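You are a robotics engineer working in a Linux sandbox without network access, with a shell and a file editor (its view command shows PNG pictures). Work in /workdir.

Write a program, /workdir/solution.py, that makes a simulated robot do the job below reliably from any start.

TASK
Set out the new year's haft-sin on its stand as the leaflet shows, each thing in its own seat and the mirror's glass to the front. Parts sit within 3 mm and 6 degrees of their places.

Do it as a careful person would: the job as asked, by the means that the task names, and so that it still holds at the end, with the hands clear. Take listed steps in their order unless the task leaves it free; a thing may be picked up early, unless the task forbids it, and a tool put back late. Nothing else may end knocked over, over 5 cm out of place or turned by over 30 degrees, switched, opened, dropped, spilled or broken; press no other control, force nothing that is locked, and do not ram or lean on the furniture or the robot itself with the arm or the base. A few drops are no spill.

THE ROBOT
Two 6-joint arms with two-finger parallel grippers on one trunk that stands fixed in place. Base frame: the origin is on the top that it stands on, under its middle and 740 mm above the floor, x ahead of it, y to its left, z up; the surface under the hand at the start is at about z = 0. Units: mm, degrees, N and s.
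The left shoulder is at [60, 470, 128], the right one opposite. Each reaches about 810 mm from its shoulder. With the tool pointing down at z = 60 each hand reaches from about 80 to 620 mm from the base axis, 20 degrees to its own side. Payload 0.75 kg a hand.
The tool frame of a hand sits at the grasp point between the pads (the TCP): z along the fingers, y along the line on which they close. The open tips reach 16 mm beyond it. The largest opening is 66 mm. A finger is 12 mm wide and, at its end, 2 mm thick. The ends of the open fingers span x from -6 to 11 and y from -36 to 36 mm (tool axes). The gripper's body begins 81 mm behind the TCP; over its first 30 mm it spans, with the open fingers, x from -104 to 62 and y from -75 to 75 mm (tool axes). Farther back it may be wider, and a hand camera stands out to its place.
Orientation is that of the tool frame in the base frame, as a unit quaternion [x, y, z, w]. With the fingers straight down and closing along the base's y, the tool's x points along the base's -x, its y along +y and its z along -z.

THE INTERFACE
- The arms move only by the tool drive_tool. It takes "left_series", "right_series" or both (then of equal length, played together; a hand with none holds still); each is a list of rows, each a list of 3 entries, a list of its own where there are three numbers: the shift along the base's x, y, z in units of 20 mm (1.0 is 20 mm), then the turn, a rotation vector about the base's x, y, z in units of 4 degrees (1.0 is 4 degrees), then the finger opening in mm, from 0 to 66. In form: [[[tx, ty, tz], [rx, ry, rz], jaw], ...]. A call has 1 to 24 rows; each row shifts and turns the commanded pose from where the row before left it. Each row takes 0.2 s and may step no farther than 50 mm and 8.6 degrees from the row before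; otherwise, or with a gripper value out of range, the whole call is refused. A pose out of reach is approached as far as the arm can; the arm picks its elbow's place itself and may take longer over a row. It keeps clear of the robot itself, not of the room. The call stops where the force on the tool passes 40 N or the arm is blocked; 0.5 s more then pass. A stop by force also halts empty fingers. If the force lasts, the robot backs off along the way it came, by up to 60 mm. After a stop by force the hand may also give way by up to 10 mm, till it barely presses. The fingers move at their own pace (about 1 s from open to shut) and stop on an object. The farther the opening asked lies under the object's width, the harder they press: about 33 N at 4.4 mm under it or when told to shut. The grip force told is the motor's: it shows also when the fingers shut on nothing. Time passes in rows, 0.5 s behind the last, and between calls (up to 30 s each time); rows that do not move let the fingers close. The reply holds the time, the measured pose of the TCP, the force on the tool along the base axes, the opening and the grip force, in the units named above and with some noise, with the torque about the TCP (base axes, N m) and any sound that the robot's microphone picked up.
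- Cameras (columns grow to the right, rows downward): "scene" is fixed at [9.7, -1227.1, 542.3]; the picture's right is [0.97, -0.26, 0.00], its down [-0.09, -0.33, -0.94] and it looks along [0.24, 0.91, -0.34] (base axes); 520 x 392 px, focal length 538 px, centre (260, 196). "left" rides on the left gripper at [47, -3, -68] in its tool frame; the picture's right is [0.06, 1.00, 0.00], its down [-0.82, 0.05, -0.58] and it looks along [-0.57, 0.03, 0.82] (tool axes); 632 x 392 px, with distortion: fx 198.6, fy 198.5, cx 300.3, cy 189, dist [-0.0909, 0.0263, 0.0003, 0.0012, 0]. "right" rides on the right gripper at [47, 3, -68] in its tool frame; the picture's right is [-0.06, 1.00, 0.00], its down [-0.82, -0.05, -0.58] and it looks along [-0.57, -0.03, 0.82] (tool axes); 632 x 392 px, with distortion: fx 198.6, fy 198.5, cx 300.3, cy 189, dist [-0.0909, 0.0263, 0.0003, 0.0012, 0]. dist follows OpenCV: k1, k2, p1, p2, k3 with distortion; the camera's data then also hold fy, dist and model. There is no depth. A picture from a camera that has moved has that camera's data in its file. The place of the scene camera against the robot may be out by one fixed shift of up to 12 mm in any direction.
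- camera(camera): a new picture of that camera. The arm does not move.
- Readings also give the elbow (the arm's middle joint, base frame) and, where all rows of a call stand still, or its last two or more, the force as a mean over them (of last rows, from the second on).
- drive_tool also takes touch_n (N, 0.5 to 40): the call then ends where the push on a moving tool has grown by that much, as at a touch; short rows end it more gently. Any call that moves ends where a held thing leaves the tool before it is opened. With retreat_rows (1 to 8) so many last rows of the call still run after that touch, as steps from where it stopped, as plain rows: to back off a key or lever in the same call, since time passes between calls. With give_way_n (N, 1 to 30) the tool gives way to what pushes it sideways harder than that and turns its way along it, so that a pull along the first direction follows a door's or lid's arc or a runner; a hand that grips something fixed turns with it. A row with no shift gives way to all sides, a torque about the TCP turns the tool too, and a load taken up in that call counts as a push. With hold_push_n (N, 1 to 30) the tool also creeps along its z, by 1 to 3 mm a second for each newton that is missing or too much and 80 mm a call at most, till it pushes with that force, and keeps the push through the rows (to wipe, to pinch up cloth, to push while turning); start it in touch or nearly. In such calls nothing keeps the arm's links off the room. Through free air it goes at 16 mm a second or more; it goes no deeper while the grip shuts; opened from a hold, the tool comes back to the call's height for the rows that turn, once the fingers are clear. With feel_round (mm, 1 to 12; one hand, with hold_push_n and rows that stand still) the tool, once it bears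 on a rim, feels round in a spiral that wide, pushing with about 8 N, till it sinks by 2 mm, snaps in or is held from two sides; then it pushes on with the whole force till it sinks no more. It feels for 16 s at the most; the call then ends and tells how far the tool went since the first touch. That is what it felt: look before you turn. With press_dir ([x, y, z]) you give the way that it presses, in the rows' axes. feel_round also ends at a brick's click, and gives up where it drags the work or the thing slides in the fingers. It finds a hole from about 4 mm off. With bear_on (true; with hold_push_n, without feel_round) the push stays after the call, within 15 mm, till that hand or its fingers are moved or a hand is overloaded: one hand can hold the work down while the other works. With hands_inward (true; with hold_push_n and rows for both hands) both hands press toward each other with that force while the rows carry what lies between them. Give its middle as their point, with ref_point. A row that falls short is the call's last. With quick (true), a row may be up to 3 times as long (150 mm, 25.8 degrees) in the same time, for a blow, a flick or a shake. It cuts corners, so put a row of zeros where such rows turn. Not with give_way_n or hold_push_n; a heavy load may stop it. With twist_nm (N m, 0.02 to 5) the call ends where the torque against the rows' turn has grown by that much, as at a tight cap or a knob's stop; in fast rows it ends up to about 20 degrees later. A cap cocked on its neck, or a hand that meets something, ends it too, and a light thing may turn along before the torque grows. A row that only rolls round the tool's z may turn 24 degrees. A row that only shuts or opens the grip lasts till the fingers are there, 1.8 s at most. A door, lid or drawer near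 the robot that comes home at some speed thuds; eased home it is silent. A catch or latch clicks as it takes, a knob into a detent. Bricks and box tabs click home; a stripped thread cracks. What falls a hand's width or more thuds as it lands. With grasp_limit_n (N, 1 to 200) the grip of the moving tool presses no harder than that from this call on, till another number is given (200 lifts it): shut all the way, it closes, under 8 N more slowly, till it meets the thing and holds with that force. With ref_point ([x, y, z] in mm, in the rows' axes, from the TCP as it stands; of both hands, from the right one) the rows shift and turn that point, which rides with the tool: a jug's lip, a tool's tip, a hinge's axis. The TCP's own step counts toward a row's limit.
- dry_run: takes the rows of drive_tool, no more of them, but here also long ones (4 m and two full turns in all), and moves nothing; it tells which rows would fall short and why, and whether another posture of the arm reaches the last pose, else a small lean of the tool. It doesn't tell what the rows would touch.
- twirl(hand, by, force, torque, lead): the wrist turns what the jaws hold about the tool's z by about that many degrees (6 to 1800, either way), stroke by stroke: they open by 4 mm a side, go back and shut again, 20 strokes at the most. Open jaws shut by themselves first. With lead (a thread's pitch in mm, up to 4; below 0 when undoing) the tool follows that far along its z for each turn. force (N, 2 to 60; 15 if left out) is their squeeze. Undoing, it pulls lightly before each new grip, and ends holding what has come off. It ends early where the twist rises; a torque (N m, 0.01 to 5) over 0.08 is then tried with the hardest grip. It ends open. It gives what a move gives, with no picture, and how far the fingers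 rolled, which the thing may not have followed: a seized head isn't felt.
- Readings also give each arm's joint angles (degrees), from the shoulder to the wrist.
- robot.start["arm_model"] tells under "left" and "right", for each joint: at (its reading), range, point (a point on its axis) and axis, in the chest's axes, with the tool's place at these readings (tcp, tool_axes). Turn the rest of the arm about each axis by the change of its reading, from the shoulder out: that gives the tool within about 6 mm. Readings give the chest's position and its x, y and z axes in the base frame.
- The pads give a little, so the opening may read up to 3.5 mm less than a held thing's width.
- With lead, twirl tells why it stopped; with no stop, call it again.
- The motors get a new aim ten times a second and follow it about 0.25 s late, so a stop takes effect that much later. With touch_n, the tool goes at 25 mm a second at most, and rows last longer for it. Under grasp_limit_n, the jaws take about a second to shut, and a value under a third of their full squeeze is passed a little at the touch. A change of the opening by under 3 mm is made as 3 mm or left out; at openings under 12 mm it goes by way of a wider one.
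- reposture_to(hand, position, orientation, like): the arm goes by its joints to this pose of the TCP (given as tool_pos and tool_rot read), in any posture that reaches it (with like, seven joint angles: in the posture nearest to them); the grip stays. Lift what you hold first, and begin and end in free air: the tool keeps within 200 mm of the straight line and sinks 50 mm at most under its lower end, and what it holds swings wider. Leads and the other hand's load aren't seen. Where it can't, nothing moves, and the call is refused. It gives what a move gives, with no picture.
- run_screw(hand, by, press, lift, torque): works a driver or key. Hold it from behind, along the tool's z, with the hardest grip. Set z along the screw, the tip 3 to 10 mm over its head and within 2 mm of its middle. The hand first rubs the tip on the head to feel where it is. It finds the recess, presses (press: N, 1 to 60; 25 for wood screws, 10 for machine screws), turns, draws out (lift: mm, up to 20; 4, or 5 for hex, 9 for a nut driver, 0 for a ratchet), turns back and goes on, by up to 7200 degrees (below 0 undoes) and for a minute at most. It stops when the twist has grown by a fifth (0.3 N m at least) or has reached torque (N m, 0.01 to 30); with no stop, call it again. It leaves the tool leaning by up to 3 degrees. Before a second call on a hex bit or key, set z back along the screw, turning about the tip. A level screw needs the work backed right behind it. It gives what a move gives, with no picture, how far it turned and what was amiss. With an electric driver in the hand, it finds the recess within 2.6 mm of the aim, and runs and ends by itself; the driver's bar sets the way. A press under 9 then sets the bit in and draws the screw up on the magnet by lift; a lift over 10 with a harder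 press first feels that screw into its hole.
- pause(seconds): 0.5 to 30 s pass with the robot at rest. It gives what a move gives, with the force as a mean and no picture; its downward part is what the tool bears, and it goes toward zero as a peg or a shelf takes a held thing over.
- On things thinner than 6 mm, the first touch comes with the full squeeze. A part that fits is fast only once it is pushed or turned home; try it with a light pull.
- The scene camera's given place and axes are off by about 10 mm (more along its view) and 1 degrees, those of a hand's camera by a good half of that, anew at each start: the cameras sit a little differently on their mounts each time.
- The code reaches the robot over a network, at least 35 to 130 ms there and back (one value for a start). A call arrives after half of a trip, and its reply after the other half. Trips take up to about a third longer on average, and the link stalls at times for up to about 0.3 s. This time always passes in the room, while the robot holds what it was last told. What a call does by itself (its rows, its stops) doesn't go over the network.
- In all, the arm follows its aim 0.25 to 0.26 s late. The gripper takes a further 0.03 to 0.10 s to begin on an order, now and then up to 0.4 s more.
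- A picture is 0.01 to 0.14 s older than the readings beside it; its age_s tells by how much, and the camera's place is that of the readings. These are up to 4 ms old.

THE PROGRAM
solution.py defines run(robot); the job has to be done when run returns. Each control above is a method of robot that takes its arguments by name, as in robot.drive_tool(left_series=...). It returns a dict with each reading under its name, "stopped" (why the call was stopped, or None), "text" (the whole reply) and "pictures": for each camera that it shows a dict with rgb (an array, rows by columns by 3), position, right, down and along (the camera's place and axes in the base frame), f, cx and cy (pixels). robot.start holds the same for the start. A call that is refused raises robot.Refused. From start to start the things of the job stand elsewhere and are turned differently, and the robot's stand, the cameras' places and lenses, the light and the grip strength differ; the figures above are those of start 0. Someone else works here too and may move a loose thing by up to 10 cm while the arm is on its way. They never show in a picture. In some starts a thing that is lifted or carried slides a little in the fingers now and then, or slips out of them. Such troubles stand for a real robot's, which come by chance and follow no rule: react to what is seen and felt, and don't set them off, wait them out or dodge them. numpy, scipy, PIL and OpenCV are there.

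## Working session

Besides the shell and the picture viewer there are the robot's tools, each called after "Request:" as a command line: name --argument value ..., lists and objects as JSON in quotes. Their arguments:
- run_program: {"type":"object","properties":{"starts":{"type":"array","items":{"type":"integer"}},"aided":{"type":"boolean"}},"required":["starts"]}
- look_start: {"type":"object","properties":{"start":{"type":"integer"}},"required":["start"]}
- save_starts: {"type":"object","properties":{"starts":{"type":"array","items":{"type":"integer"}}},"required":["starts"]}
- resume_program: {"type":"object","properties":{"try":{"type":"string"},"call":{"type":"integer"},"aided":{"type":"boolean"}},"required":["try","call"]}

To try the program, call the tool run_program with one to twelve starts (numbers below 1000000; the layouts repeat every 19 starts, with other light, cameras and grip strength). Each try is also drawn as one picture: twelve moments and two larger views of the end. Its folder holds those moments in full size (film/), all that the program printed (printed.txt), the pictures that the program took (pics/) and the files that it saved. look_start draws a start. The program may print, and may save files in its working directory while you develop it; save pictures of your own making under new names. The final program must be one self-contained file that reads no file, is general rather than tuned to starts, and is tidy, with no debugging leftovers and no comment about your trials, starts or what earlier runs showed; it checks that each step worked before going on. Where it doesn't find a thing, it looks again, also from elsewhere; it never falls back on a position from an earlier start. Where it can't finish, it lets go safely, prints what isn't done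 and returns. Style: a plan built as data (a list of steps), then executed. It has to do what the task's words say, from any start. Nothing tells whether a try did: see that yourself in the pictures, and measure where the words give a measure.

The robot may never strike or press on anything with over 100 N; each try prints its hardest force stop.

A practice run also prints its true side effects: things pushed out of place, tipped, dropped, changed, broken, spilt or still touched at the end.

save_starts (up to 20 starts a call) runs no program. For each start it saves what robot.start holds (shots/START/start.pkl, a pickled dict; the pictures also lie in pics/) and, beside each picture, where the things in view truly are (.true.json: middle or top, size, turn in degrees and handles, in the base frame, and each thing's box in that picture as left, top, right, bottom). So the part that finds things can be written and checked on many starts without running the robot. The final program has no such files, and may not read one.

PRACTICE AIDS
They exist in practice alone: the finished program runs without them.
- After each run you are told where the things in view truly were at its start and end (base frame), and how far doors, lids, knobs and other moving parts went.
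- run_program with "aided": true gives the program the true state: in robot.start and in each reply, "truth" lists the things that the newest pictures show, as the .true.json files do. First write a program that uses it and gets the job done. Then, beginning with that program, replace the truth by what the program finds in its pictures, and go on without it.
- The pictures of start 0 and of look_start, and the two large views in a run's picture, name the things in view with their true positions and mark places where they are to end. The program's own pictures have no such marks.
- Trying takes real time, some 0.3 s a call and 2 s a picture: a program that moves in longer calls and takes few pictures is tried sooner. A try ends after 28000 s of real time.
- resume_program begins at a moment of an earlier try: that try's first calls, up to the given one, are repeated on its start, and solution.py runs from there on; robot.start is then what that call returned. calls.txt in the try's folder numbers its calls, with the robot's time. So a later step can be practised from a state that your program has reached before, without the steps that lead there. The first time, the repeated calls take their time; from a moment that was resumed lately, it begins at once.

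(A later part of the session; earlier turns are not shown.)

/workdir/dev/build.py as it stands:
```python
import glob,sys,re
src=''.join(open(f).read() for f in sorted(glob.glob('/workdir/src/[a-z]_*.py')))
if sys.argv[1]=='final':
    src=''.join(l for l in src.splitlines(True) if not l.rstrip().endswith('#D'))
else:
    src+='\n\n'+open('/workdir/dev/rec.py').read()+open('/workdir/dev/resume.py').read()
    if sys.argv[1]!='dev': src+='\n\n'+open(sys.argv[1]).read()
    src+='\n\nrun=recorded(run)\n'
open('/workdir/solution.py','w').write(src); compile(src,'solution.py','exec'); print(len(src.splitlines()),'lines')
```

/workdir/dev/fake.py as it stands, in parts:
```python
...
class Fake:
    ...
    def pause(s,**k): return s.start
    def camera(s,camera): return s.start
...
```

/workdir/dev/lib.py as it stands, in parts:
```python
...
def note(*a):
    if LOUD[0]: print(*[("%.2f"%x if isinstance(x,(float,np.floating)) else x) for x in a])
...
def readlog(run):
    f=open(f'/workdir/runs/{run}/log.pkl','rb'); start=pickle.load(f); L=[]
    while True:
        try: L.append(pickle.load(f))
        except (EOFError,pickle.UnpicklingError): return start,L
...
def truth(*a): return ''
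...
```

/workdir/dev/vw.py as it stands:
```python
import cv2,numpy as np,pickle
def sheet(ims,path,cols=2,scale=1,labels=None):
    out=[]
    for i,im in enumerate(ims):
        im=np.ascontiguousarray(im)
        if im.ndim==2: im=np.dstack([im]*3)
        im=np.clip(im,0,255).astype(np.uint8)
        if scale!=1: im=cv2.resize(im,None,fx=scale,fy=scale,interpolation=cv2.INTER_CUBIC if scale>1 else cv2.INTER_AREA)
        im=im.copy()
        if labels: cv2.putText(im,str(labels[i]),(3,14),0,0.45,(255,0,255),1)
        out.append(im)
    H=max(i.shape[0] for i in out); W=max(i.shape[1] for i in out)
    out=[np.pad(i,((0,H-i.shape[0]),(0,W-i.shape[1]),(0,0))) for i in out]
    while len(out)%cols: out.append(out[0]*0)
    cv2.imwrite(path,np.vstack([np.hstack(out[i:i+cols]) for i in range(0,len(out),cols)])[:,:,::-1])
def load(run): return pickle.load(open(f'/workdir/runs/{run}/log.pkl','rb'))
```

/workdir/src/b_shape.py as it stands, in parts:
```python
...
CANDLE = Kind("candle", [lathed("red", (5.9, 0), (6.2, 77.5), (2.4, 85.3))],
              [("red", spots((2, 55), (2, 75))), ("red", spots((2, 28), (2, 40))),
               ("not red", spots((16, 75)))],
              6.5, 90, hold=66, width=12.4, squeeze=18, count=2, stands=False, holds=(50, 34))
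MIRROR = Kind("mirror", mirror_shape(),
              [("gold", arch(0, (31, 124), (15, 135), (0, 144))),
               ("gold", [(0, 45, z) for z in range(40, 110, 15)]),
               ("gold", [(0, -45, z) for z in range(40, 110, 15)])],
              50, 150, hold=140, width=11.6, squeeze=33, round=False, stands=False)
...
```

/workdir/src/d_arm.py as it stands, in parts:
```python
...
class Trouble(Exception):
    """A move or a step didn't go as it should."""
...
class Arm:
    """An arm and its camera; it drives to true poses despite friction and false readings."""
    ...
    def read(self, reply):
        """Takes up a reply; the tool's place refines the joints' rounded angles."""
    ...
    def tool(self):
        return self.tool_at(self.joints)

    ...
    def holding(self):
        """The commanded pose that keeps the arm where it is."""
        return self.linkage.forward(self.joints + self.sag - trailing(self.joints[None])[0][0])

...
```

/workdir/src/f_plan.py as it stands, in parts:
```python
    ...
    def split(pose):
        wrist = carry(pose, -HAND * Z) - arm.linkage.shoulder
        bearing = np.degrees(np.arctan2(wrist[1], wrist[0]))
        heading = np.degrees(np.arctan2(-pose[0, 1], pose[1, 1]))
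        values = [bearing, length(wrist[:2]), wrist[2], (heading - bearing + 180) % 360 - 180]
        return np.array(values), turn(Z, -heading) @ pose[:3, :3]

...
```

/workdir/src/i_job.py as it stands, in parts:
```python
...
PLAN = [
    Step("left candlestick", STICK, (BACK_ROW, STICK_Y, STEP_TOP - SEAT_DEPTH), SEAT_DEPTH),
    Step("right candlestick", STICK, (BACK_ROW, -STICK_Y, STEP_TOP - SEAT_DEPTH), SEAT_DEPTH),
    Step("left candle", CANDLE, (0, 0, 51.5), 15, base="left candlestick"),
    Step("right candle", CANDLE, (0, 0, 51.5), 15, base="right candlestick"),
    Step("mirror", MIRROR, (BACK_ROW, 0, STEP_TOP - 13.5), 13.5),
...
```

```bash
cd /workdir; python - <<'E'
import sys; sys.path.insert(0,'dev')
from lib import *
import glob
for d in sorted(glob.glob('runs/0[12]*')):
    try: start,L=readlog(d[5:]); txt=open(d+'/dbg.txt').read()
    except Exception as e: continue
    for m in re.finditer(r'(?m)^(\d+)/(\d+) TROUBLE (left|right) arm: the (.*) has slipped out',txt):
        c=int(m[1]); side=m[3]
        j=c-1
        while j>0 and 'grasp_limit_n' not in L[j][1]: j-=1
        o=L[c-1][2]; g=L[j][2]
        ng=sum('grasp_limit_n' in l[1] for l in L[:c])
        print(d[5:],c,m[4],'grip#',ng,'calls since',c-1-j,'dt %.1f'%(o['t']-g['t']),'shift',(np.array(o[side+'_tool_pos'])-g[side+'_tool_pos']).round(),'open',o[side+'_opening'],'|',o['stopped'])
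E
```

```text
027_start11 369 pudding bowl grip# 12 calls since 3 dt 13.2 shift [-60. 147. 123.] open 3.3 | stopped in row 21 (right hand): the held thing left the tool; the commanded pose is now the measured one
027_start11 438 pudding bowl grip# 13 calls since 1 dt 2.9 shift [-0.  2. 33.] open 0.0 | stopped in row 7 (right hand): the held thing left the tool; the commanded pose is now the measured one
027_start11 485 blue egg grip# 15 calls since 1 dt 3.1 shift [ 1. -2. 39.] open 0.0 | stopped in row 10 (left hand): the held thing left the tool; the commanded pose is now the measured one
027_start2 308 oleaster bowl grip# 10 calls since 1 dt 3.2 shift [ 0. -1. 37.] open 0.0 | stopped in row 10 (right hand): the held thing left the tool; the commanded pose is now the measured one
027_start3 581 sprout bowl grip# 14 calls since 1 dt 2.7 shift [-6.  7. 41.] open 0.0 | stopped in row 9 (left hand): the held thing left the tool; the commanded pose is now the measured one
028_start12 484 coin bowl grip# 14 calls since 3 dt 6.3 shift [ -2.  -2. 136.] open 0.7 | stopped in row 8 (left hand): the held thing left the tool; the commanded pose is now the measured one
028_start15 424 yellow bowl grip# 15 calls since 3 dt 5.2 shift [  5. -12.  60.] open 0.0 | stopped in row 7 (left hand): the held thing left the tool; the commanded pose is now the measured one
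```

```bash
cd /workdir; python - <<'E'
import sys; sys.path.insert(0,'dev')
from lib import *
import glob
for d in sorted(glob.glob('runs/0*')):
    try: start,L=readlog(d[5:])
    except Exception as e: continue
    ng=sum('grasp_limit_n' in l[1] for l in L); out=[]
    for c,(n,kw,o) in enumerate(L):
        if o.get('stopped') and 'left the tool' in o['stopped']:
            side='left' if 'left hand' in o['stopped'] else 'right'
            j=c
            while j>0 and 'grasp_limit_n' not in L[j][1]: j-=1
            g=L[j][2]
            if 'series' in str(list(kw)) and kw[side+'_series'][-1][2]>0: continue
            out.append('[#%d w%.0f dt%.1f %s]'%(sum('grasp_limit_n' in l[1] for l in L[:c]),g[side+'_opening'],o['t']-g['t'],(np.array(o[side+'_tool_pos'])-g[side+'_tool_pos']).round()))
    if ng>3 or out: print(d[5:],ng,*out)
E
```

```text
013_start1 14 [#14 w14 dt1.6 [ 0. -0. 14.]]
013_start8 13 [#13 w55 dt2.2 [ 1.  0. 37.]]
015_start1 15
015_start4 17
015_start8 19
015_start9 16 [#1 w20 dt2.9 [ 1. -1. 40.]]
020_start1 7
020_start4 19
020_start8 18 [#14 w54 dt3.1 [ 0.  1. 38.]]
020_start9 21
024_start1 18
024_start10 17
024_start6 17
024_start8 19
025_start4 5
025_start8 5
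027_start11 29 [#12 w55 dt13.2 [-60. 147. 123.]] [#13 w55 dt2.9 [-0.  2. 33.]] [#15 w35 dt3.1 [ 1. -2. 39.]]
027_start2 23 [#10 w55 dt3.2 [ 0. -1. 37.]]
027_start3 14 [#14 w51 dt2.7 [-6.  7. 41.]]
027_start7 26
028_start12 19 [#14 w55 dt6.3 [ -2.  -2. 136.]]
028_start13 19
028_start14 18
028_start15 19 [#15 w56 dt5.2 [  5. -12.  60.]]
```

```bash
cd /workdir; python - <<'E'
import sys; sys.path.insert(0,'dev')
from lib import *
for run in ('013_start1','015_start9'):
    start,L=readlog(run)
    for c,(n,kw,o) in enumerate(L):
        if o.get('stopped') and 'left the tool' in o['stopped']:
            side='left' if 'left hand' in o['stopped'] else 'right'
            if kw[side+'_series'][-1][2]>0: continue
            for n,kw,o in L[c-2:c+3]: print(run,n,o.get('t'),o.get(side+'_tool_pos'),o.get(side+'_opening'),o.get('stopped'),[l for l in o['text'].split('\n') if 'sound' in l or 'heard' in l])
E
grep -n "STEP\|TROUBLE" runs/013_start1/dbg.txt | tail -5;  cat runs/013_start1/printed.txt | tail -5
```

```text
013_start1 drive_tool 775.7 [437.7, -109.2, 55.3] 32.9 None []
013_start1 drive_tool 777.7 [439.7, -107.5, 58.1] 13.5 None []
013_start1 drive_tool 779.3 [440.0, -107.8, 71.9] 0.0 stopped in row 3 (right hand): the held thing left the tool; the commanded pose is now the measured one []
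015_start9 drive_tool 169.4 [395.3, 168.0, 74.8] 43.7 None []
015_start9 drive_tool 171.6 [394.9, 167.9, 73.0] 19.8 None []
015_start9 drive_tool 174.5 [396.0, 167.3, 112.7] 0.0 stopped in row 9 (left hand): the held thing left the tool; the commanded pose is now the measured one []
015_start9 camera None None None None []
015_start9 drive_tool 176.6 [396.7, 166.7, 112.9] 65.7 None []
590:384/623 STEP purple bowl
627:413/667 STEP coin bowl
658:438/711 STEP yellow bowl
691:462/743 STEP sumac bowl
709:468/752 STEP garlic
```

```bash
cd /workdir; cat > dev/x_slip.py <<'E'
# lets chosen things fall out of the hand at a random row after the grip, and stops after the mirror
_call=Arm.call; SL=dict(rows=None,done=set()); UPTO=5
def call(self,control,**kw):
    key=self.side+'_series'; th=self.load
    if 'rng' not in SL: SL['rng']=np.random.default_rng(int(abs(self.robot.start['left_tool_pos'][0])*10))
    rng=SL['rng']
    if th and key in kw and th not in SL['done'] and th.kind in (CANDLE,MIRROR):
        if SL['rows'] is None: SL['rows']=int(rng.integers(3,9) if rng.random()<.6 else rng.integers(9,30))
        rows=kw[key]
        if len(rows)>=SL['rows']:
            k=SL['rows']; SL['rows']=None; SL['done'].add(th); z=[0,0,0]
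            self.robot.drive_tool(**{key:rows[:k][-20:]+[[z,z,th.kind.width+8]]*3})
            self.robot.pause(seconds=.6)
            r=self.robot.drive_tool(**{key:[[z,z,0]]*3}); self.read(r); self.robot.camera(camera='scene')
            note('TROUBLE','FORCED',th.kind.name,k,self.tool[:3,3],self.opening,truth(th.kind,th.pose))
            self.command=self.holding(); self.adrift=True
            raise Trouble('forced slip')
        SL['rows']-=len(rows)
    _call(self,control,**kw)
Arm.call=call
PLAN[UPTO:]=[]
E
python dev/build.py dev/x_slip.py
```

```text
2066 lines
```

Request:
run_program --starts '[16,17,18,5]' --aided true

```text
start 16: the program ran to its end; ended at 1254 s after 639 calls; force stops 0; side effects: none; picture: runs/030_start16/film.png
truly, at the start (base frame, mm): white sumac bowl middle [279.0, -308.0, 27.0], turned 174.0 degrees; small yellow bowl middle [343.0, 253.0, 23.0], turned -23.0 degrees; blue coin bowl middle [361.0, 366.0, 25.0], turned 83.0 degrees; small purple bowl middle [155.0, -58.0, 17.0], turned 46.0 degrees; pink pudding bowl middle [367.0, -414.0, 17.0], turned -54.0 degrees; teal sprout bowl middle [148.0, 89.0, 31.0], turned -163.0 degrees; garlic bulb middle [327.0, -214.0, 26.0], turned -113.0 degrees; red wooden egg middle [504.0, 233.0, 30.0], turned 136.0 degrees; blue wooden egg middle [256.0, 242.0, 30.0], turned 97.0 degrees; arched mirror middle [505.0, -275.0, 81.0], turned -90.0 degrees; brass candlestick middle [524.0, 130.0, 40.0], turned 52.0 degrees; red candle middle [510.0, -65.0, 49.0], turned -90.0 degrees; brass candlestick middle [529.0, 68.0, 40.0], turned -49.0 degrees; red candle middle [510.0, -135.0, 49.0], turned -90.0 degrees; haft-sin stand middle [336.0, 10.0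, 24.0], turned -90.0 degrees; cream tray middle [380.0, 10.0, 12.0], turned -90.0 degrees
truly, at the end (base frame, mm): white sumac bowl middle [205.0, -231.0, 27.0], turned 166.0 degrees; small yellow bowl middle [354.0, 314.0, 23.0], turned -32.0 degrees; blue coin bowl middle [390.0, 423.0, 25.0], turned 74.0 degrees; small purple bowl middle [135.0, -46.0, 17.0], turned 64.0 degrees; pink pudding bowl middle [367.0, -414.0, 17.0], turned -54.0 degrees; teal sprout bowl middle [148.0, 89.0, 31.0], turned -163.0 degrees; green oleaster bowl middle [75.0, -186.0, 21.0], turned 83.0 degrees; small red apple middle [80.0, 208.0, 20.0], turned 62.0 degrees; garlic bulb middle [267.0, -146.0, 26.0], turned -122.0 degrees; red wooden egg middle [510.0, 269.0, 30.0], turned 127.0 degrees; blue wooden egg middle [267.0, 316.0, 30.0], turned 88.0 degrees; arched mirror middle [394.0, -23.0, 54.0], turned -117.0 degrees; brass candlestick middle [412.0, 227.0, 50.0], turned -9.0 degrees; red candle middle [423.0, 293.0, 26.0], turned 158.0 degrees; brass candlestick middle [90.0, -127.0, 16.0], turned -149.0 degrees; red candle middle [123.0, -181.0, 19.0], turned -142.0 degrees
right candlestick: the candlestick isn't where it was
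left candle: forced slip
right candle: forced slip
mirror: forced slip
mirror: right arm: stopped in row 9 (right hand): the arm was blocked (hand on something outside); the commanded pose is now the measured one
mirror: forced slip
mirror: it isn't to be seen
left candlestick: the candlestick isn't where it was
left candlestick: the candlestick doesn't go into its seat
left candlestick: the candlestick isn't where it was
left candlestick: the candlestick isn't where it was
left candlestick: neither hand has room for it
right candlestick: the candlestick isn't where it was
right candlestick: the candlestick isn't where it was
right candlestick: the candlestick isn't where it was
right candlestick: neither hand has room for it
mirror: it isn't to be seen
Not done: left candlestick, right candlestick, left candle, right candle, mirror

start 17: the program ran to its end; ended at 2032 s after 1062 calls; force stops 0; side effects: none; picture: runs/030_start17/film.png
truly, at the start (base frame, mm): white sumac bowl middle [115.0, -130.0, 21.0], turned 64.0 degrees; small yellow bowl middle [122.0, 318.0, 17.0], turned -11.0 degrees; blue coin bowl middle [345.0, 269.0, 25.0], turned 113.0 degrees; small purple bowl middle [265.0, -310.0, 23.0], turned -90.0 degrees; pink pudding bowl middle [397.0, -303.0, 23.0], turned -175.0 degrees; teal sprout bowl middle [265.0, 235.0, 37.0], turned -90.0 degrees; green oleaster bowl middle [390.0, -223.0, 27.0], turned 158.0 degrees; small red apple middle [330.0, 465.0, 20.0], turned -58.0 degrees; garlic bulb middle [231.0, -441.0, 20.0], turned -161.0 degrees; red wooden egg middle [470.0, 325.0, 33.0], turned -90.0 degrees; blue wooden egg middle [500.0, 108.0, 30.0], turned -87.0 degrees; arched mirror middle [505.0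, -275.0, 81.0], turned -90.0 degrees; brass candlestick middle [531.0, 328.0, 40.0], turned -76.0 degrees; red candle middle [510.0, -65.0, 49.0], turned -90.0 degrees; brass candlestick middle [532.0, 17.0, 40.0], turned -141.0 degrees; red candle middle [510.0, -135.0, 49.0], turned -90.0 degrees
truly, at the end (base frame, mm): white sumac bowl middle [115.0, -130.0, 21.0], turned 64.0 degrees; small yellow bowl middle [122.0, 318.0, 17.0], turned -11.0 degrees; blue coin bowl middle [345.0, 269.0, 25.0], turned 113.0 degrees; small purple bowl middle [265.0, -310.0, 23.0], turned -90.0 degrees; pink pudding bowl middle [397.0, -303.0, 23.0], turned -175.0 degrees; teal sprout bowl middle [265.0, 235.0, 37.0], turned -90.0 degrees; green oleaster bowl middle [390.0, -223.0, 27.0], turned 158.0 degrees; small red apple middle [330.0, 465.0, 20.0], turned -58.0 degrees; garlic bulb middle [231.0, -441.0, 20.0], turned -161.0 degrees; red wooden egg middle [470.0, 325.0, 33.0], turned -90.0 degrees; blue wooden egg middle [500.0, 108.0, 30.0], turned -87.0 degrees; arched mirror middle [477.0, -166.0, 37.0], turned -148.0 degrees; brass candlestick middle [411.0, -113.0, 67.0], turned -143.0 degrees; red candle middle [412.0, 132.0, 127.0], turned -54.0 degrees; brass candlestick middle [413.0, 132.0, 67.0], turned -117.0 degrees; red candle middle [382.0, -201.0, 12.0], turned 125.0 degrees
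left candle: forced slip
right candle: forced slip
right candle: the candle isn't where it was
right candle: the candle doesn't sit right
right candle: the candle isn't where it was
right candle: neither hand has room for it
mirror: forced slip
mirror: the mirror isn't where it was
mirror: the mirror isn't where it was
mirror: the mirror isn't where it was
mirror: the mirror isn't where it was
mirror: the mirror isn't where it was
mirror: the mirror isn't where it was
mirror: the mirror isn't where it was
mirror: the mirror isn't where it was
right candle: neither hand has room for it
mirror: the mirror isn't where it was
mirror: the mirror isn't where it was
mirror: the mirror isn't where it was
mirror: the mirror isn't where it was
mirror: it isn't to be seen
Not done: right candle, mirror

start 18: the program ran to its end; ended at 950 s after 517 calls; force stops 0; side effects: none; picture: runs/030_start18/film.png
truly, at the start (base frame, mm): white sumac bowl middle [56.0, -176.0, 21.0], turned 61.0 degrees; small yellow bowl middle [168.0, 223.0, 17.0], turned 77.0 degrees; blue coin bowl middle [368.0, 239.0, 25.0], turned 104.0 degrees; small purple bowl middle [429.0, -327.0, 23.0], turned 146.0 degrees; pink pudding bowl middle [330.0, -212.0, 23.0], turned 156.0 degrees; teal sprout bowl middle [430.0, 444.0, 31.0], turned -39.0 degrees; green oleaster bowl middle [158.0, -217.0, 21.0], turned -86.0 degrees; small red apple middle [251.0, 260.0, 26.0], turned -117.0 degrees; garlic bulb middle [435.0, -212.0, 26.0], turned -90.0 degrees; red wooden egg middle [470.0, 325.0, 33.0], turned -90.0 degrees; blue wooden egg middle [490.0, 100.0, 30.0], turned -90.0 degrees; arched mirror middle [505.0, -275.0, 81.0], turned -90.0 degrees; brass candlestick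 middle [526.0, 179.0, 40.0], turned -41.0 degrees; red candle middle [510.0, -65.0, 49.0], turned -90.0 degrees; brass candlestick middle [483.0, 19.0, 40.0], turned 151.0 degrees; red candle middle [510.0, -135.0, 49.0], turned -90.0 degrees
truly, at the end (base frame, mm): white sumac bowl middle [56.0, -176.0, 21.0], turned 61.0 degrees; small yellow bowl middle [168.0, 223.0, 17.0], turned 77.0 degrees; blue coin bowl middle [368.0, 239.0, 25.0], turned 104.0 degrees; small purple bowl middle [429.0, -327.0, 23.0], turned 146.0 degrees; pink pudding bowl middle [330.0, -212.0, 23.0], turned 156.0 degrees; teal sprout bowl middle [430.0, 444.0, 31.0], turned -39.0 degrees; green oleaster bowl middle [158.0, -217.0, 21.0], turned -86.0 degrees; small red apple middle [251.0, 260.0, 26.0], turned -117.0 degrees; garlic bulb middle [435.0, -212.0, 26.0], turned -90.0 degrees; blue wooden egg middle [490.0, 100.0, 30.0], turned -90.0 degrees; arched mirror middle [438.0, -102.0, 53.0], turned -90.0 degrees; brass candlestick middle [413.0, 131.0, 67.0], turned -52.0 degrees; red candle middle [413.0, 131.0, 127.0], turned -96.0 degrees; brass candlestick middle [377.0, -116.0, 49.0], turned 93.0 degrees
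left candle: forced slip
right candle: forced slip
mirror: forced slip
mirror: it isn't to be seen
right candlestick: the candlestick isn't where it was
right candlestick: it isn't to be seen
mirror: it isn't to be seen
Not done: right candlestick, right candle, mirror

start 5: the program ran to its end; ended at 469 s after 275 calls; force stops 0; side effects: none; picture: runs/030_start5/film.png
truly, at the start (base frame, mm): white sumac bowl middle [109.0, 28.0, 21.0], turned -105.0 degrees; small yellow bowl middle [290.0, 427.0, 23.0], turned -11.0 degrees; blue coin bowl middle [248.0, 330.0, 25.0], turned 116.0 degrees; small purple bowl middle [136.0, -160.0, 17.0], turned -132.0 degrees; pink pudding bowl middle [383.0, -199.0, 23.0], turned 70.0 degrees; teal sprout bowl middle [372.0, 568.0, 31.0], turned -53.0 degrees; green oleaster bowl middle [370.0, -358.0, 21.0], turned 96.0 degrees; small red apple middle [118.0, 282.0, 20.0], turned 117.0 degrees; garlic bulb middle [256.0, -156.0, 26.0], turned -79.0 degrees; red wooden egg middle [367.0, 424.0, 30.0], turned 27.0 degrees; blue wooden egg middle [339.0, 326.0, 30.0], turned -147.0 degrees; arched mirror middle [505.0, -175.0, 81.0], turned -90.0 degrees; brass candlestick middle [533.0, 390.0, 40.0], turned 139.0 degrees; red candle middle [510.0, 35.0, 49.0], turned -90.0 degrees; brass candlestick middle [485.0, 135.0, 40.0], turned -54.0 degrees; red candle middle [510.0, -35.0, 49.0], turned -90.0 degrees
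truly, at the end (base frame, mm): white sumac bowl middle [109.0, 28.0, 21.0], turned -105.0 degrees; small yellow bowl middle [290.0, 427.0, 23.0], turned -11.0 degrees; blue coin bowl middle [248.0, 330.0, 25.0], turned 116.0 degrees; small purple bowl middle [136.0, -160.0, 17.0], turned -132.0 degrees; pink pudding bowl middle [383.0, -199.0, 23.0], turned 70.0 degrees; teal sprout bowl middle [372.0, 568.0, 31.0], turned -53.0 degrees; green oleaster bowl middle [370.0, -358.0, 21.0], turned 96.0 degrees; small red apple middle [118.0, 282.0, 20.0], turned 117.0 degrees; garlic bulb middle [256.0, -156.0, 26.0], turned -79.0 degrees; red wooden egg middle [367.0, 424.0, 30.0], turned 27.0 degrees; blue wooden egg middle [339.0, 326.0, 30.0], turned -147.0 degrees; arched mirror middle [412.0, 110.0, 102.0], turned -90.0 degrees; brass candlestick middle [412.0, -13.0, 67.0], turned 119.0 degrees; red candle middle [413.0, 231.0, 127.0], turned -85.0 degrees; brass candlestick middle [413.0, 231.0, 67.0], turned -55.0 degrees; red candle middle [412.0, -13.0, 127.0], turned -84.0 degrees
left candle: forced slip
right candle: forced slip
mirror: forced slip
The haft-sin is set out.
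```

View /workdir/runs/030_start16/film.png

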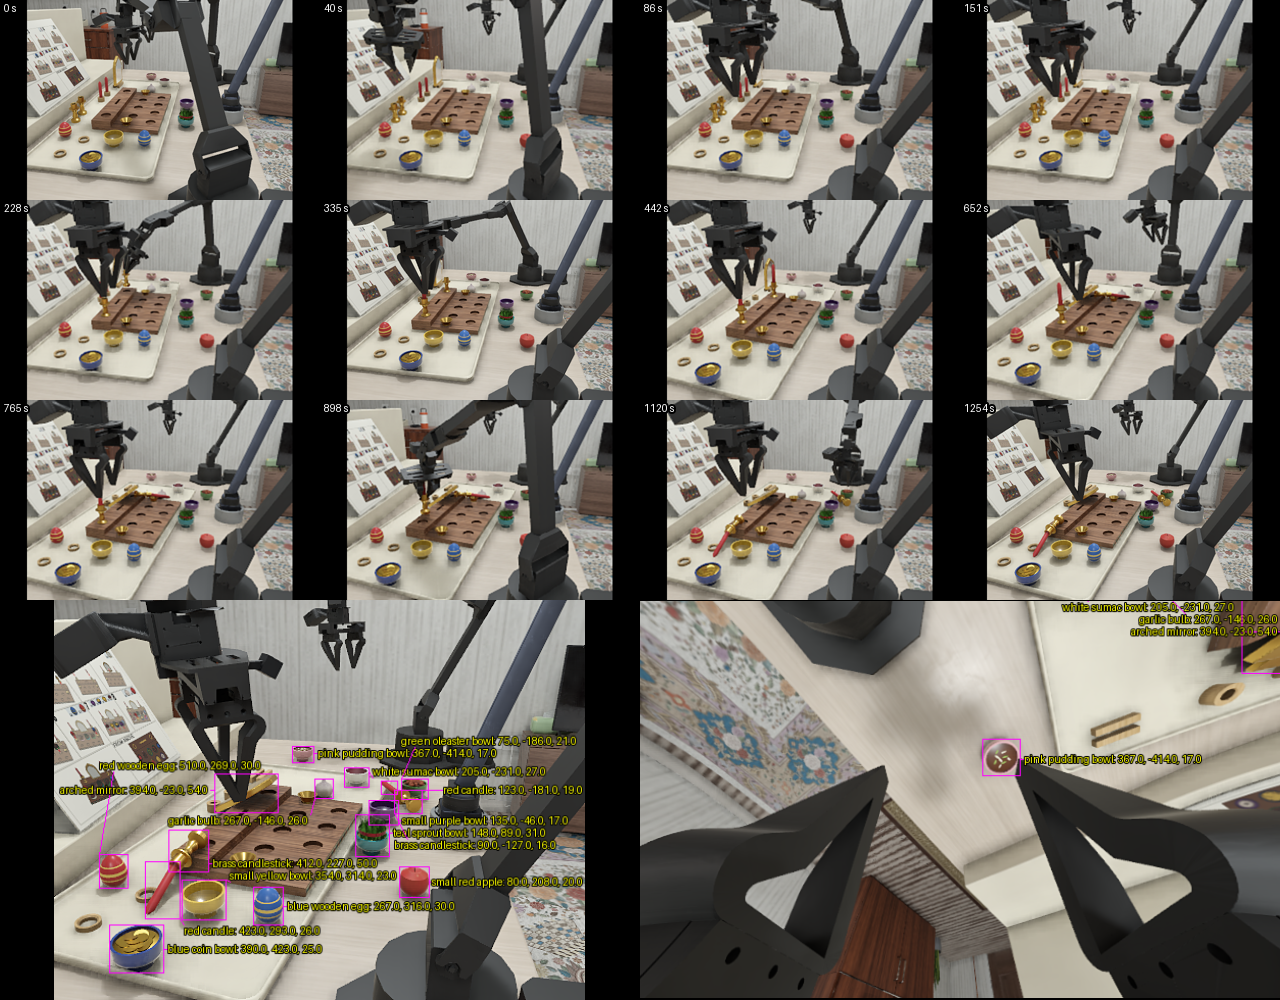

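```bash
cd /workdir; for s in 16 17 18 5; do echo == $s; grep -n "TROUBLE\|STEP\|choose" runs/030_start$s/dbg.txt | cut -c1-150 | head -32; done
```

```text
== 16
181:78/124 STEP left candlestick True
182:78/124 choose candlestick left 1.55 direct True lean 20.00 [415.1  130.34  33.  ] [0. 0. 1.]
214:102/188 STEP right candlestick True
215:102/188 choose candlestick left 8.29 direct True lean 40.00 [ 414.33 -113.86   33.  ] [0. 0. 1.]
221:104/192 TROUBLE the candlestick isn't where it was
222:104/192 choose candlestick right 5.46 direct True lean 30.00 [ 414.33 -113.86   33.  ] [0. 0. 1.]
251:130/240 STEP left candle True
252:130/240 choose candle left 9.74 direct True lean 40.00 [415.71 130.13  85.09] [0. 0. 1.]
265:144/270 TROUBLE FORCED candle 14 [466.16  60.79 174.18] 0.00 T 462,58,6 t0
266:144/270 TROUBLE forced slip
271:149/277 choose candle left 1.87 direct True lean 20.00 [415.71 130.13  85.09] [0. 0. 1.]
299:168/307 STEP right candle True
300:168/307 choose candle right 1.10 direct True lean 15.00 [ 414.88 -113.4    84.95] [0. 0. 1.]
313:183/335 TROUBLE FORCED candle 4 [ 514.37 -136.6   108.76] 0.00 T 511,-137,6 t4
314:183/335 TROUBLE forced slip
318:188/342 choose candle right 1.21 direct True lean 15.00 [ 414.88 -113.4    84.95] [0. 0. 1.]
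348:209/373 STEP mirror True
349:209/373 choose mirror right 6.62 direct True lean 30.00 [414.71   8.24  28.  ] [0. 0. 1.]
360:222/396 TROUBLE FORCED mirror 3 [ 509.22 -281.04  173.69] 0.00 T 505,-278,6 t0
361:222/396 TROUBLE forced slip
364:228/407 TROUBLE right arm: stopped in row 9 (right hand): the arm was blocked (hand on something outside); the commanded pose is now the measured 
388:267/468 choose mirror right 6.55 direct True lean 30.00 [414.71   8.24  28.  ] [0. 0. 1.]
402:283/497 TROUBLE FORCED mirror 17 [459.33 -57.29 210.66] 0.00 T 393,-26,1 t53
403:283/497 TROUBLE forced slip
458:379/671 TROUBLE not found
459:379/671 STEP review
505:418/777 STEP left candlestick True
506:418/777 choose candlestick left 4.81 direct True lean 30.00 [415.1  130.34  33.  ] [0. 0. 1.]
513:422/789 TROUBLE the candlestick isn't where it was
518:424/795 choose candlestick left 4.43 direct True lean 30.00 [415.1  130.34  33.  ] [0. 0. 1.]
614:488/939 TROUBLE the candlestick doesn't go into its seat
625:499/958 choose candlestick left 5.90 direct True lean 20.00 [415.1  130.34  33.  ] [0. 0. 1.]
== 17
178:78/125 STEP left candlestick True
179:78/125 choose candlestick left 5.44 direct True lean 30.00 [410.65 134.01  33.  ] [0. 0. 1.]
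208:105/191 STEP right candlestick True
209:105/191 choose candlestick left 7.35 direct False lean 5.00 [136. -20.   0.] [0. 0. 1.]
229:125/230 choose candlestick right 0.14 direct True lean 5.00 [ 410.11 -110.18   33.  ] [0. 0. 1.]
259:151/275 STEP left candle True
260:151/275 choose candle left 9.04 direct True lean 40.00 [411.6  133.26  84.84] [0. 0. 1.]
271:164/302 TROUBLE FORCED candle 4 [504.19 -57.75 106.64] 0.00 T 511,-66,6 t1
272:164/302 TROUBLE forced slip
277:171/320 choose candle left 8.90 direct True lean 40.00 [411.6  133.26  84.84] [0. 0. 1.]
320:204/376 STEP right candle True
321:204/376 choose candle right 1.09 direct True lean 15.00 [ 409.46 -110.41   84.83] [0. 0. 1.]
334:218/403 TROUBLE FORCED candle 9 [ 500.11 -128.42  187.97] 0.00 T 503,-133,24 t0
335:218/403 TROUBLE forced slip
343:225/416 choose candle right 1.38 direct True lean 20.00 [ 409.46 -110.41   84.83] [0. 0. 1.]
349:227/422 TROUBLE the candle isn't where it was
354:229/427 choose candle right 2.34 direct True lean 25.00 [ 409.46 -110.41   84.83] [0. 0. 1.]
395:255/475 TROUBLE the candle doesn't sit right
396:255/475 choose candle right 0.60 direct True lean 10.00 [ 409.46 -110.41   84.83] [0. 0. 1.]
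401:257/479 TROUBLE the candle isn't where it was
402:257/479 TROUBLE no way
403:257/479 STEP mirror True
404:257/479 choose mirror right 6.58 direct True lean 30.00 [410.38  11.92  28.  ] [0. 0. 1.]
417:272/510 TROUBLE FORCED mirror 7 [ 494.13 -185.88  201.35] 0.00 T 498,-201,6 t0
418:272/510 TROUBLE forced slip
449:329/616 choose mirror right 6.34 direct True lean 30.00 [410.38  11.92  28.  ] [0. 0. 1.]
452:331/622 TROUBLE the mirror isn't where it was
483:386/726 choose mirror right 6.38 direct True lean 30.00 [410.38  11.92  28.  ] [0. 0. 1.]
486:388/732 TROUBLE the mirror isn't where it was
517:443/836 choose mirror right 6.39 direct True lean 30.00 [410.38  11.92  28.  ] [0. 0. 1.]
520:445/842 TROUBLE the mirror isn't where it was
551:500/947 choose mirror right 6.38 direct True lean 30.00 [410.38  11.92  28.  ] [0. 0. 1.]
== 18
178:78/119 STEP left candlestick True
179:78/119 choose candlestick left 0.73 direct True lean 15.00 [411.89 137.15  33.  ] [0. 0. 1.]
206:101/178 STEP right candlestick True
207:101/178 choose candlestick right 5.33 direct True lean 30.00 [ 415.07 -107.03   33.  ] [0. 0. 1.]
235:125/218 STEP left candle True
236:125/218 choose candle left 9.25 direct True lean 40.00 [412.17 136.2   85.56] [0. 0. 1.]
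248:139/246 TROUBLE FORCED candle 6 [507.75 -54.73 115.51] 0.00 T 511,-65,6 t0
249:139/246 TROUBLE forced slip
254:146/263 choose candle left 9.24 direct True lean 40.00 [412.17 136.2   85.56] [0. 0. 1.]
287:171/308 STEP right candle True
288:171/308 choose candle right 1.37 direct True lean 20.00 [ 415.41 -106.99   85.22] [0. 0. 1.]
298:183/332 TROUBLE FORCED candle 5 [ 515.26 -126.85  113.75] 0.00 T 511,-134,6 t3
299:183/332 TROUBLE forced slip
303:188/339 choose candle right 1.55 direct True lean 20.00 [ 415.41 -106.99   85.22] [0. 0. 1.]
346:218/380 STEP mirror True
347:218/380 choose mirror right 6.94 direct True lean 30.00 [413.48  15.06  28.  ] [0. 0. 1.]
360:233/407 TROUBLE FORCED mirror 12 [470.22 -90.58 210.39] 0.00 T 438,-102,3 t54
361:233/407 TROUBLE forced slip
416:327/568 TROUBLE not found
417:327/568 STEP review
445:348/619 STEP right candlestick True
446:348/619 choose candlestick right 4.64 direct True lean 30.00 [ 415.07 -107.03   33.  ] [0. 0. 1.]
453:350/624 TROUBLE the candlestick isn't where it was
541:443/824 TROUBLE not found
542:443/824 STEP mirror True
605:517/950 TROUBLE not found
== 5
175:75/123 STEP left candlestick True
176:75/123 choose candlestick left 0.71 direct True lean 10.00 [412.92 228.61  33.  ] [0. 0. 1.]
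213:104/188 STEP right candlestick True
214:104/188 choose candlestick left 2.86 direct True lean 25.00 [411.54 -15.59  33.  ] [0. 0. 1.]
240:126/220 STEP left candle True
241:126/220 choose candle left 3.65 direct True lean 30.00 [413.59 227.42  85.37] [0. 0. 1.]
254:139/241 TROUBLE FORCED candle 13 [469.99 135.82 176.26] 0.00 T 473,132,6 t0
255:139/241 TROUBLE forced slip
260:144/248 choose candle left 0.58 direct True lean 10.00 [413.59 227.42  85.37] [0. 0. 1.]
290:165/280 STEP right candle True
291:165/280 choose candle right 3.72 direct True lean 30.00 [411.29 -17.14  84.99] [0. 0. 1.]
301:177/304 TROUBLE FORCED candle 7 [508.76 -42.51 116.91] 0.00 T 510,-35,6 t0
302:177/304 TROUBLE forced slip
306:182/312 choose candle right 3.94 direct True lean 30.00 [411.29 -17.14  84.99] [0. 0. 1.]
347:211/351 STEP mirror True
348:211/351 choose mirror right 15.25 direct True lean 50.00 [412.23 106.51  28.  ] [0. 0. 1.]
359:224/374 TROUBLE FORCED mirror 5 [ 504.13 -186.8   180.  ] 0.00 T 505,-178,6 t0
360:224/374 TROUBLE forced slip
364:229/382 choose mirror right 15.25 direct True lean 50.00 [412.23 106.51  28.  ] [0. 0. 1.]
399:260/428 STEP review
```

```bash
cd /workdir; sed -n '334,402p' runs/030_start17/dbg.txt | cut -c1-200; sed -n '360,366p' runs/030_start16/dbg.txt | cut -c1-200
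```

```text
218/403 TROUBLE FORCED candle 9 [ 500.11 -128.42  187.97] 0.00 T 503,-133,24 t0
218/403 TROUBLE forced slip
221/408   route right 24.78 [92.27 40.78] [ 499. -129.  228.] [ 499. -129.  228.] [ 459. -164.  169.] [ 459. -164.  169.]
223/410   hunt candle 44 0.50 22 43.19 [ 519.99 -115.45   48.89] [-0.  0.  1.] T 503,-133,24 t0
223/410   hunt candle 44 0.50 22 43.19 [ 519.99 -115.45   48.89] [-0.  0.  1.] T 503,-133,24 t0
223/410   route right 7.97 [41.59 24.28] [ 459. -164.  170.] [ 459. -164.  170.] [398. -91. 141.] [398. -91. 141.]
225/416   hunt candle 38 0.47 21 36.02 [ 551.45 -154.53   52.52] [-0. -0.  1.] T 503,-133,24 t0
225/416   hunt candle 41 0.43 20 40.17 [ 540.02 -146.9    50.67] [-0. -0.  1.] T 503,-133,24 t0
225/416   hunt candle 51 0.82 36 42.33 [ 526.83 -142.05   50.88] [ 0. -0.  1.] T 503,-133,24 t0
225/416 choose candle right 1.38 direct True lean 20.00 [ 409.46 -110.41   84.83] [0. 0. 1.]
225/416   stance [0.14] [34.77 32.53 72.87  1.42 53.52 -9.16]
225/416   route right 4.56 [23.87 35.28] [397. -90. 140.] [397. -90. 140.] [ 527. -142.  136.] [ 527. -142.  136.]
227/422   watch candle 0.43 26 0.00 [-13.01   8.72   0.01  -0.07  -0.18   0.  ] [ 513.96 -133.41    5.89] T 503,-133,24 t0
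227/422   hunt candle 75 0.48 30 98.03 [ 508.82 -118.53   51.26] [0.   0.01 1.  ] T 503,-133,24 t0
227/422   hunt candle 75 0.48 30 98.03 [ 508.82 -118.53   51.26] [0.   0.01 1.  ] T 503,-133,24 t0
227/422 TROUBLE the candle isn't where it was
227/422   route right 10.55 [40.22 26.55] [ 527. -142.  135.] [ 527. -142.  135.] [ 485. -175.  169.] [ 485. -175.  169.]
229/427   hunt candle 55 0.69 35 51.89 [ 512.31 -118.     49.37] [0.09 0.07 0.99] T 503,-133,24 t0
229/427   hunt candle 55 0.69 35 51.89 [ 512.31 -118.     49.37] [0.09 0.07 0.99] T 503,-133,24 t0
229/427   hunt candle 47 0.54 25 45.47 [ 514.95 -113.17   48.45] [-0.    0.01  1.  ] T 503,-133,24 t0
229/427 choose candle right 2.34 direct True lean 25.00 [ 409.46 -110.41   84.83] [0. 0. 1.]
229/427   stance [0.4] [37.92 34.61 69.25  0.25 56.44 -5.54]
229/427   route right 10.74 [26.74 35.02] [ 485. -175.  169.] [ 485. -175.  169.] [ 514. -117.  134.] [ 514. -117.  134.]
231/432   watch candle 0.59 40 0.76 [-4.2  -6.16 -0.24 -0.06 -0.07  1.95] [ 504.39 -127.58    4.41] T 503,-133,24 t0
231/432   hunt candle 65 0.50 30 83.50 [ 509.   -123.49   51.15] [0. 0. 1.] T 503,-133,24 t0
231/432   hunt candle 68 0.55 37 78.35 [ 509.21 -123.33   46.53] [0.08 0.08 0.99] T 503,-133,24 t0
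231/432   stance [0.2] [37.45 33.15 71.85  1.07 55.35 -8.34]
232/437   glide [-0.64 -0.69 -0.45 -0.11  0.11 -0.09]
233/437   watch candle 0.47 36 0.65 [ 0.64  1.4   0.24 -0.08 -0.07  2.13] [ 505.29 -126.47    4.65] T 503,-133,24 t0
233/437   hunt candle 93 0.54 43 116.12 [ 508.87 -122.96   53.92] [0.08 0.09 0.99] T 503,-133,24 t0
233/437   hunt candle 93 0.54 43 116.12 [ 508.87 -122.96   53.92] [0.08 0.09 0.99] T 503,-133,24 t0
234/441   glide [-0.52 -0.16  0.04 -0.18 -0.08  0.19]
235/443   shut 8.20 16.60
237/446   load 0.40 26 16/19 [-0.8   0.36  0.09  0.24 -0.3  -0.11] [2.56 0.36 8.85] T 505,-130,62 t1
237/446   stance [0.] [46.08 12.73 90.41 -0.56 51.1  -2.74]
237/446   route right 3.45 [19.43 23.5 ] [ 511. -121.  118.] [ 511. -121.  184.] [ 409. -112.  199.] [ 409. -112.  199.]
239/451   drift 0.86 549 [ 0.12 -0.01  0.18 -0.13 -0.24 -0.01]
239/451   load 0.39 26 22/26 [ 1.17  0.25  0.   -0.35  0.32  0.16] [3.74 0.61 8.85] T 403,-122,141 t7
239/451   base 0.87 78 [-0.1  -0.17  0.03  0.01 -0.01  0.01]
239/451   aim [2.26 0.87] up 24.63 tilt 0.57 drop 0.00
239/451   line [2.26 0.87] dz 15.63 dq [ 0.16 -0.34  3.87 -0.62 -4.86  0.29]
240/453   line [ 0.37 -0.56] dz 0.59 dq [-0.11  0.07 -0.01  0.09  0.05 -0.21]
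241/455   line [-0.48  1.8 ] dz 0.18 dq [-0.1   0.09 -0.06  0.59 -0.15 -0.01]
242/456   line [-0.09  0.79] dz 0.58 dq [-0.11  0.12 -0.05  0.39 -0.06 -0.01]
243/458   line [-0.11  0.08] dz 0.98 dq [-0.12  0.13 -0.04  0.29  0.05 -0.01]
244/458   drift 0.88 577 [ 0.28  0.14  0.23 -0.09 -0.26  0.  ]
244/458   load 0.41 27 23/25 [-0.1   0.02 -0.4   0.04  0.13 -0.02] [3.64 0.63 8.46] T 403,-122,126 t8
244/458   base 0.88 76 [-0.03 -0.05  0.03  0.01 -0.01 -0.  ]
244/458   aim [0.25 0.48] up 10.39 tilt 1.06 drop 0.00
247/463   drift 0.88 599 [ 0.02  0.15  0.02 -0.1  -0.2  -0.03]
247/463   load 0.48 21 19/29 [ 7.21 -0.42 -3.72 -0.12  3.87 -0.01] [10.85  0.21  4.74] T 405,-122,100 t5
247/463   base 0.92 45 [ 0.12  0.02  0.05 -0.   -0.01 -0.01]
247/463   down -3.90 seen [-10.75 -10.41  -2.71] tilt 6.08
251/469   drift 0.87 543 [-0.19  0.22  0.37 -0.12 -0.22 -0.04]
251/469   check 0.31 15 4/5 [-0.64  0.6   0.01  0.12  0.12  0.03] [-1.99 -2.8  -0.87  0.39  2.73 -0.02] T 382,-201,3 t90
251/469   route right 16.63 [32.63 38.93] [ 410. -111.  212.] [ 410. -111.  212.] [ 404. -120.  220.] [ 404. -120.  220.]
253/471   drift 0.83 506 [ 0.05  0.1  -0.15 -0.12 -0.24 -0.03]
253/471   check 0.22 20 5/8 [-0.8   0.65  0.    0.14  0.17  0.07] [-2.49 -3.28 -0.87 -0.94  4.39 -0.01] T 382,-201,3 t90
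253/471   route right 15.14 [39.73 80.21] [ 404. -119.  220.] [ 404. -119.  220.] [340. -96. 238.] [340. -96. 238.]
255/475   drift 0.97 208 [ 0.41  0.23  0.18  0.01 -0.14 -0.06]
255/475   check 0.25 35 10/12 [ 0.22 -0.42  0.02  0.06  0.09 -0.02] [-1.87 -2.92 -2.99 -1.37  4.92 -0.06] T 382,-201,3 t90
255/475 TROUBLE the candle doesn't sit right
255/475 choose candle right 0.60 direct True lean 10.00 [ 409.46 -110.41   84.83] [0. 0. 1.]
255/475   stance [0.14] [46.62 22.37 72.49 -1.95 74.01  3.57]
255/475   route right 7.93 [83.09 35.83] [339. -93. 238.] [339. -93. 238.] [ 411. -109.  215.] [ 411. -109.  215.]
257/479   watch candle 0.47 21 0.00 [-10.41  -9.8   -0.21   0.01   0.02   0.03] [ 399.03 -120.21   84.62] T 382,-201,3 t90
257/479   hunt candle 39 0.97 28 24.52 [ 378.76 -200.4     8.86] [-0.82 -0.56  0.02] T 382,-201,3 t90
257/479 TROUBLE the candle isn't where it was
257/479 TROUBLE no way
222/396 TROUBLE FORCED mirror 3 [ 509.22 -281.04  173.69] 0.00 T 505,-278,6 t0
222/396 TROUBLE forced slip
225/400   route right 24.30 [70.95 66.47] [ 508. -282.  216.] [ 508. -282.  216.] [ 504. -283.  129.] [ 504. -283.  129.]
227/404   route right 44.98 [65.8  85.11] [ 505. -284.  130.] [ 505. -284.  130.] [ 402. -267.  141.] [ 402. -267.  141.]
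228/407 TROUBLE right arm: stopped in row 9 (right hand): the arm was blocked (hand on something outside); the commanded pose is now the measured one
229/408   route right 38.08 [ 54.08 161.05] [ 442. -243.  130.] [ 442. -243.  130.] [ 280. -450.  260.] [ 280. -450.  260.]
230/412   route left 144.02 [160.02 186.19] [279. 449. 260.] [279. 449. 260.] [350. 445. 255.] [350. 445. 255.]
```

```bash
cd /workdir; python - <<'E'
import re,glob,numpy as np
S={};Ld={}
for d in glob.glob('runs/02[48]_*'):
    for l in open(d+'/dbg.txt'):
        m=re.search(r'watch (.*?) (\d\.\d\d) (\d+) (\S+) ',l)
        if m: S.setdefault(m[1],[]).append((float(m[2]),float(m[4])))
for k,v in S.items():
    v=np.array(v); print(k.ljust(14),len(v),np.sort(v[:,0])[:6],np.median(v[:,0]),'col',np.sort(v[:,1])[:4])
E
cat dev/t_hunt.py; grep -h " hunt " runs/02[78]*/dbg.txt | awk '{print $0}' | cut -c1-130 | tail -22
```

```text
apple          18 [0.77 0.78 0.8  0.8  0.83 0.83] 0.855 col [0.83 0.86 0.89 0.89]
candlestick    44 [0.59 0.65 0.78 0.78 0.8  0.8 ] 0.845 col [0.21 0.25 0.36 0.44]
candle         32 [0.76 0.78 0.79 0.8  0.8  0.81] 0.83 col [0.57 0.57 0.61 0.62]
mirror         24 [0.59 0.7  0.71 0.73 0.78 0.81] 0.935 col [0. 0. 0. 0.]
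oleaster bowl  17 [0.12 0.93 0.94 0.96 0.98 0.98] 0.99 col [0.   0.74 0.74 0.75]
sprout bowl    17 [0.14 0.84 0.84 0.85 0.86 0.86] 0.87 col [0.   0.52 0.58 0.58]
pudding bowl   22 [0.83 0.91 0.92 0.94 0.94 0.95] 0.97 col [0.58 0.58 0.58 0.6 ]
blue egg       28 [0.7  0.79 0.87 0.87 0.88 0.88] 0.91 col [0.81 0.84 0.9  0.91]
red egg        16 [0.78 0.86 0.89 0.89 0.91 0.92] 0.93 col [0.93 0.93 0.93 0.94]
purple bowl    16 [0.94 0.95 0.95 0.96 0.96 0.97] 0.97 col [0.63 0.69 0.71 0.72]
coin bowl      18 [0.93 0.95 0.96 0.96 0.96 0.97] 0.98 col [0.6  0.67 0.73 0.74]
yellow bowl    18 [0.93 0.93 0.93 0.94 0.94 0.95] 0.96 col [0.62 0.63 0.69 0.7 ]
sumac bowl     18 [0.77 0.78 0.88 0.89 0.89 0.9 ] 0.955 col [0.64 0.66 0.71 0.71]
garlic         18 [0.7  0.73 0.79 0.83 0.83 0.84] 0.89 col [0.67 0.72 0.73 0.73]
"""t_hunt.py [pattern]: replays every hunt of some runs against the truth"""
import sys,time; sys.path.insert(0,'/workdir/dev')
import lib
from lib import *
pat=sys.argv[1] if len(sys.argv)>1 else '.'
runs=sys.argv[2:] or ['027_start2','027_start3','027_start7','027_start11']
KEY={'red egg':'red wooden','blue egg':'blue wooden','candle':'red candle'}
res=[]; ims=[]; last=[None]
lib.note=lambda *a:last.__setitem__(0,(last[0] or [])+[a]) if a[0]=='  hunt' else None
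rng=np.random.default_rng(0); P=[]; _h=lib.hunt; lib.hunt=lambda *a:(P.append(_h(*a)),P[-1])[1]
for run in runs:
    A=Past(run); seen=set()
    for l in A.txt.splitlines():
        m=re.match(r'(\d+)/\d+ +hunt (\D+) \d.*T (-?[\d.]+),(-?[\d.]+),\S+ t(\d+)',l)
        if not m or (m[1],m[2]) in seen or not re.search(pat,m[2]+'@'+m[1]): continue
        seen.add((m[1],m[2])); c=int(m[1]); kind=next(k for k in KINDS if k.name==m[2]); T=np.array([float(m[3]),float(m[4])]); tilt=int(m[5])
        J=job_at(A,c); v=A.view(c)
        if v.tool[2,3]>240: continue
        J.things=[t for t in J.things if not(t.kind is kind and t not in J.done.values() and (kind.count==1 or length(t.middle[:2]-T)<40))]
        th=Thing(kind,frame((*(T+rng.uniform(-50,50,2)),0))); t0=time.time(); last[0]=None; P.clear(); ok=J.spot(th,[v],150); dt=time.time()-t0
        err=length(th.middle[:2]-T); ax=th.pose[:3,2]; ti=angle_between(ax,Z)
        verdict='none' if not ok else 'good' if err<14 and abs(ti-tilt)<14 else 'WRONG'
        res.append(verdict); a=last[0]
        print(run[4:],c,kind.name,verdict,'%.1fs'%dt,'err %.0f tilt %.0f/%d head %.0f'%(err,ti,tilt,np.degrees(np.arctan2(ax[1],ax[0]))),*['| %d %.2f %d %.2f d%.0f'%(*b[2:6],length(b[6][:2]-T)) for b in a or []],flush=True)
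        if verdict!='good' or pat!='.': ims.append(crop(v,[(kind.shape,th.pose if ok else max(P,key=lambda f:f.merit).pose)] if P else [],(*T,20),60,size=220))
import collections; print(collections.Counter(res)); sheet(ims[:42],'v/a.png',7)
514/916   hunt red egg 145 0.44 64 0.82 0.91 29 ['49:22', '45:134', '39:136', '34:24', '50:7', '42:135', '43:129', '58:0'] [378.52
514/916   hunt red egg 145 0.42 60 0.86 0.92 26 ['51:0', '45:160', '38:165', '34:9', '47:160', '43:159', '47:27', '36:156'] [381.2
655/1153   hunt sumac bowl 105 0.39 88 0.23 0.41 30 ['34:22', '39:14', '36:27', '34:9', '38:9', '36:30', '36:21', '45:0'] [ 335.44
657/1158   hunt sumac bowl 108 0.41 73 0.45 0.61 14 ['34:27', '39:37', '26:11', '28:18', '42:0', '42:29', '41:9', '41:22'] [ 307.3
660/1166   hunt sumac bowl 87 0.57 95 0.00 0.40 11 ['45:21', '30:23', '45:0', '30:47', '43:5', '24:51', '24:75', '23:47'] [ 340.5 
665/1183   hunt sumac bowl 110 0.63 124 0.78 0.83 48 ['94:1', '91:9', '93:6', '78:17', '79:15', '80:20', '91:9', '95:0'] [ 298.86 
670/1200   hunt sumac bowl 84 0.42 91 0.44 0.69 48 ['44:52', '48:55', '42:57', '39:63', '38:63', '44:62', '41:52', '38:55'] [ 294.
670/1200   hunt sumac bowl 110 0.47 95 0.55 0.69 22 ['46:16', '44:9', '48:22', '40:7', '59:0', '36:8', '36:16', '44:26'] [ 296.64 
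672/1204   hunt sumac bowl 107 0.45 106 0.53 0.69 23 ['52:11', '51:18', '50:25', '51:9', '43:35', '63:0', '42:17', '44:5'] [ 296.6
944/1620   hunt pudding bowl 110 0.48 58 0.94 0.97 22 ['34:6', '28:29', '28:39', '38:0', '30:37', '23:13', '31:28', '26:41'] [389.
981/1681   hunt pudding bowl 110 0.36 59 0.96 0.97 32 ['39:0', '34:41', '30:94', '33:36', '35:8', '31:35', '32:42', '34:25'] [389.
384/682   hunt blue egg 152 0.69 85 138.19 [137.44   1.12  23.44] [ 0. -0.  1.] T 134,-2,0 t0
489/855   hunt coin bowl 171 0.97 158 104.23 [528.45 238.76  23.45] [-0.01 -0.    1.  ] T 526,234,6 t0
489/855   hunt coin bowl 4 0.56 53 -36.37 [450.89 331.27  22.34] [ 0.21 -0.78  0.59] T 526,234,6 t0
489/855   hunt coin bowl 171 0.95 155 104.23 [528.51 238.77  23.41] [-0.01 -0.    1.  ] T 526,234,6 t0
271/474   hunt oleaster bowl 197 0.85 165 153.37 [ 505.19 -211.91   28.  ] [-0.01 -0.    1.  ] T 505,-210,6 t0
271/474   hunt oleaster bowl 198 0.87 170 152.37 [ 505.05 -211.94   28.1 ] [-0.01 -0.    1.  ] T 505,-210,6 t0
271/474   hunt oleaster bowl 185 0.76 146 155.20 [ 506.57 -211.76   26.73] [-0.02 -0.01  1.  ] T 505,-210,6 t0
516/917   hunt garlic 74 0.64 34 90.71 [160.67 -20.06  17.45] [0. 0. 1.] T 161,-20,0 t0
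429/754   hunt yellow bowl 395 0.93 246 327.59 [230.26 282.13  22.44] [-0. -0.  1.] T 230,283,6 t0
429/754   hunt yellow bowl 395 0.93 246 327.59 [230.26 282.13  22.44] [-0. -0.  1.] T 230,283,6 t0
429/754   hunt yellow bowl 399 0.94 249 327.19 [230.28 282.13  22.45] [-0. -0.  1.] T 230,283,6 t0
```

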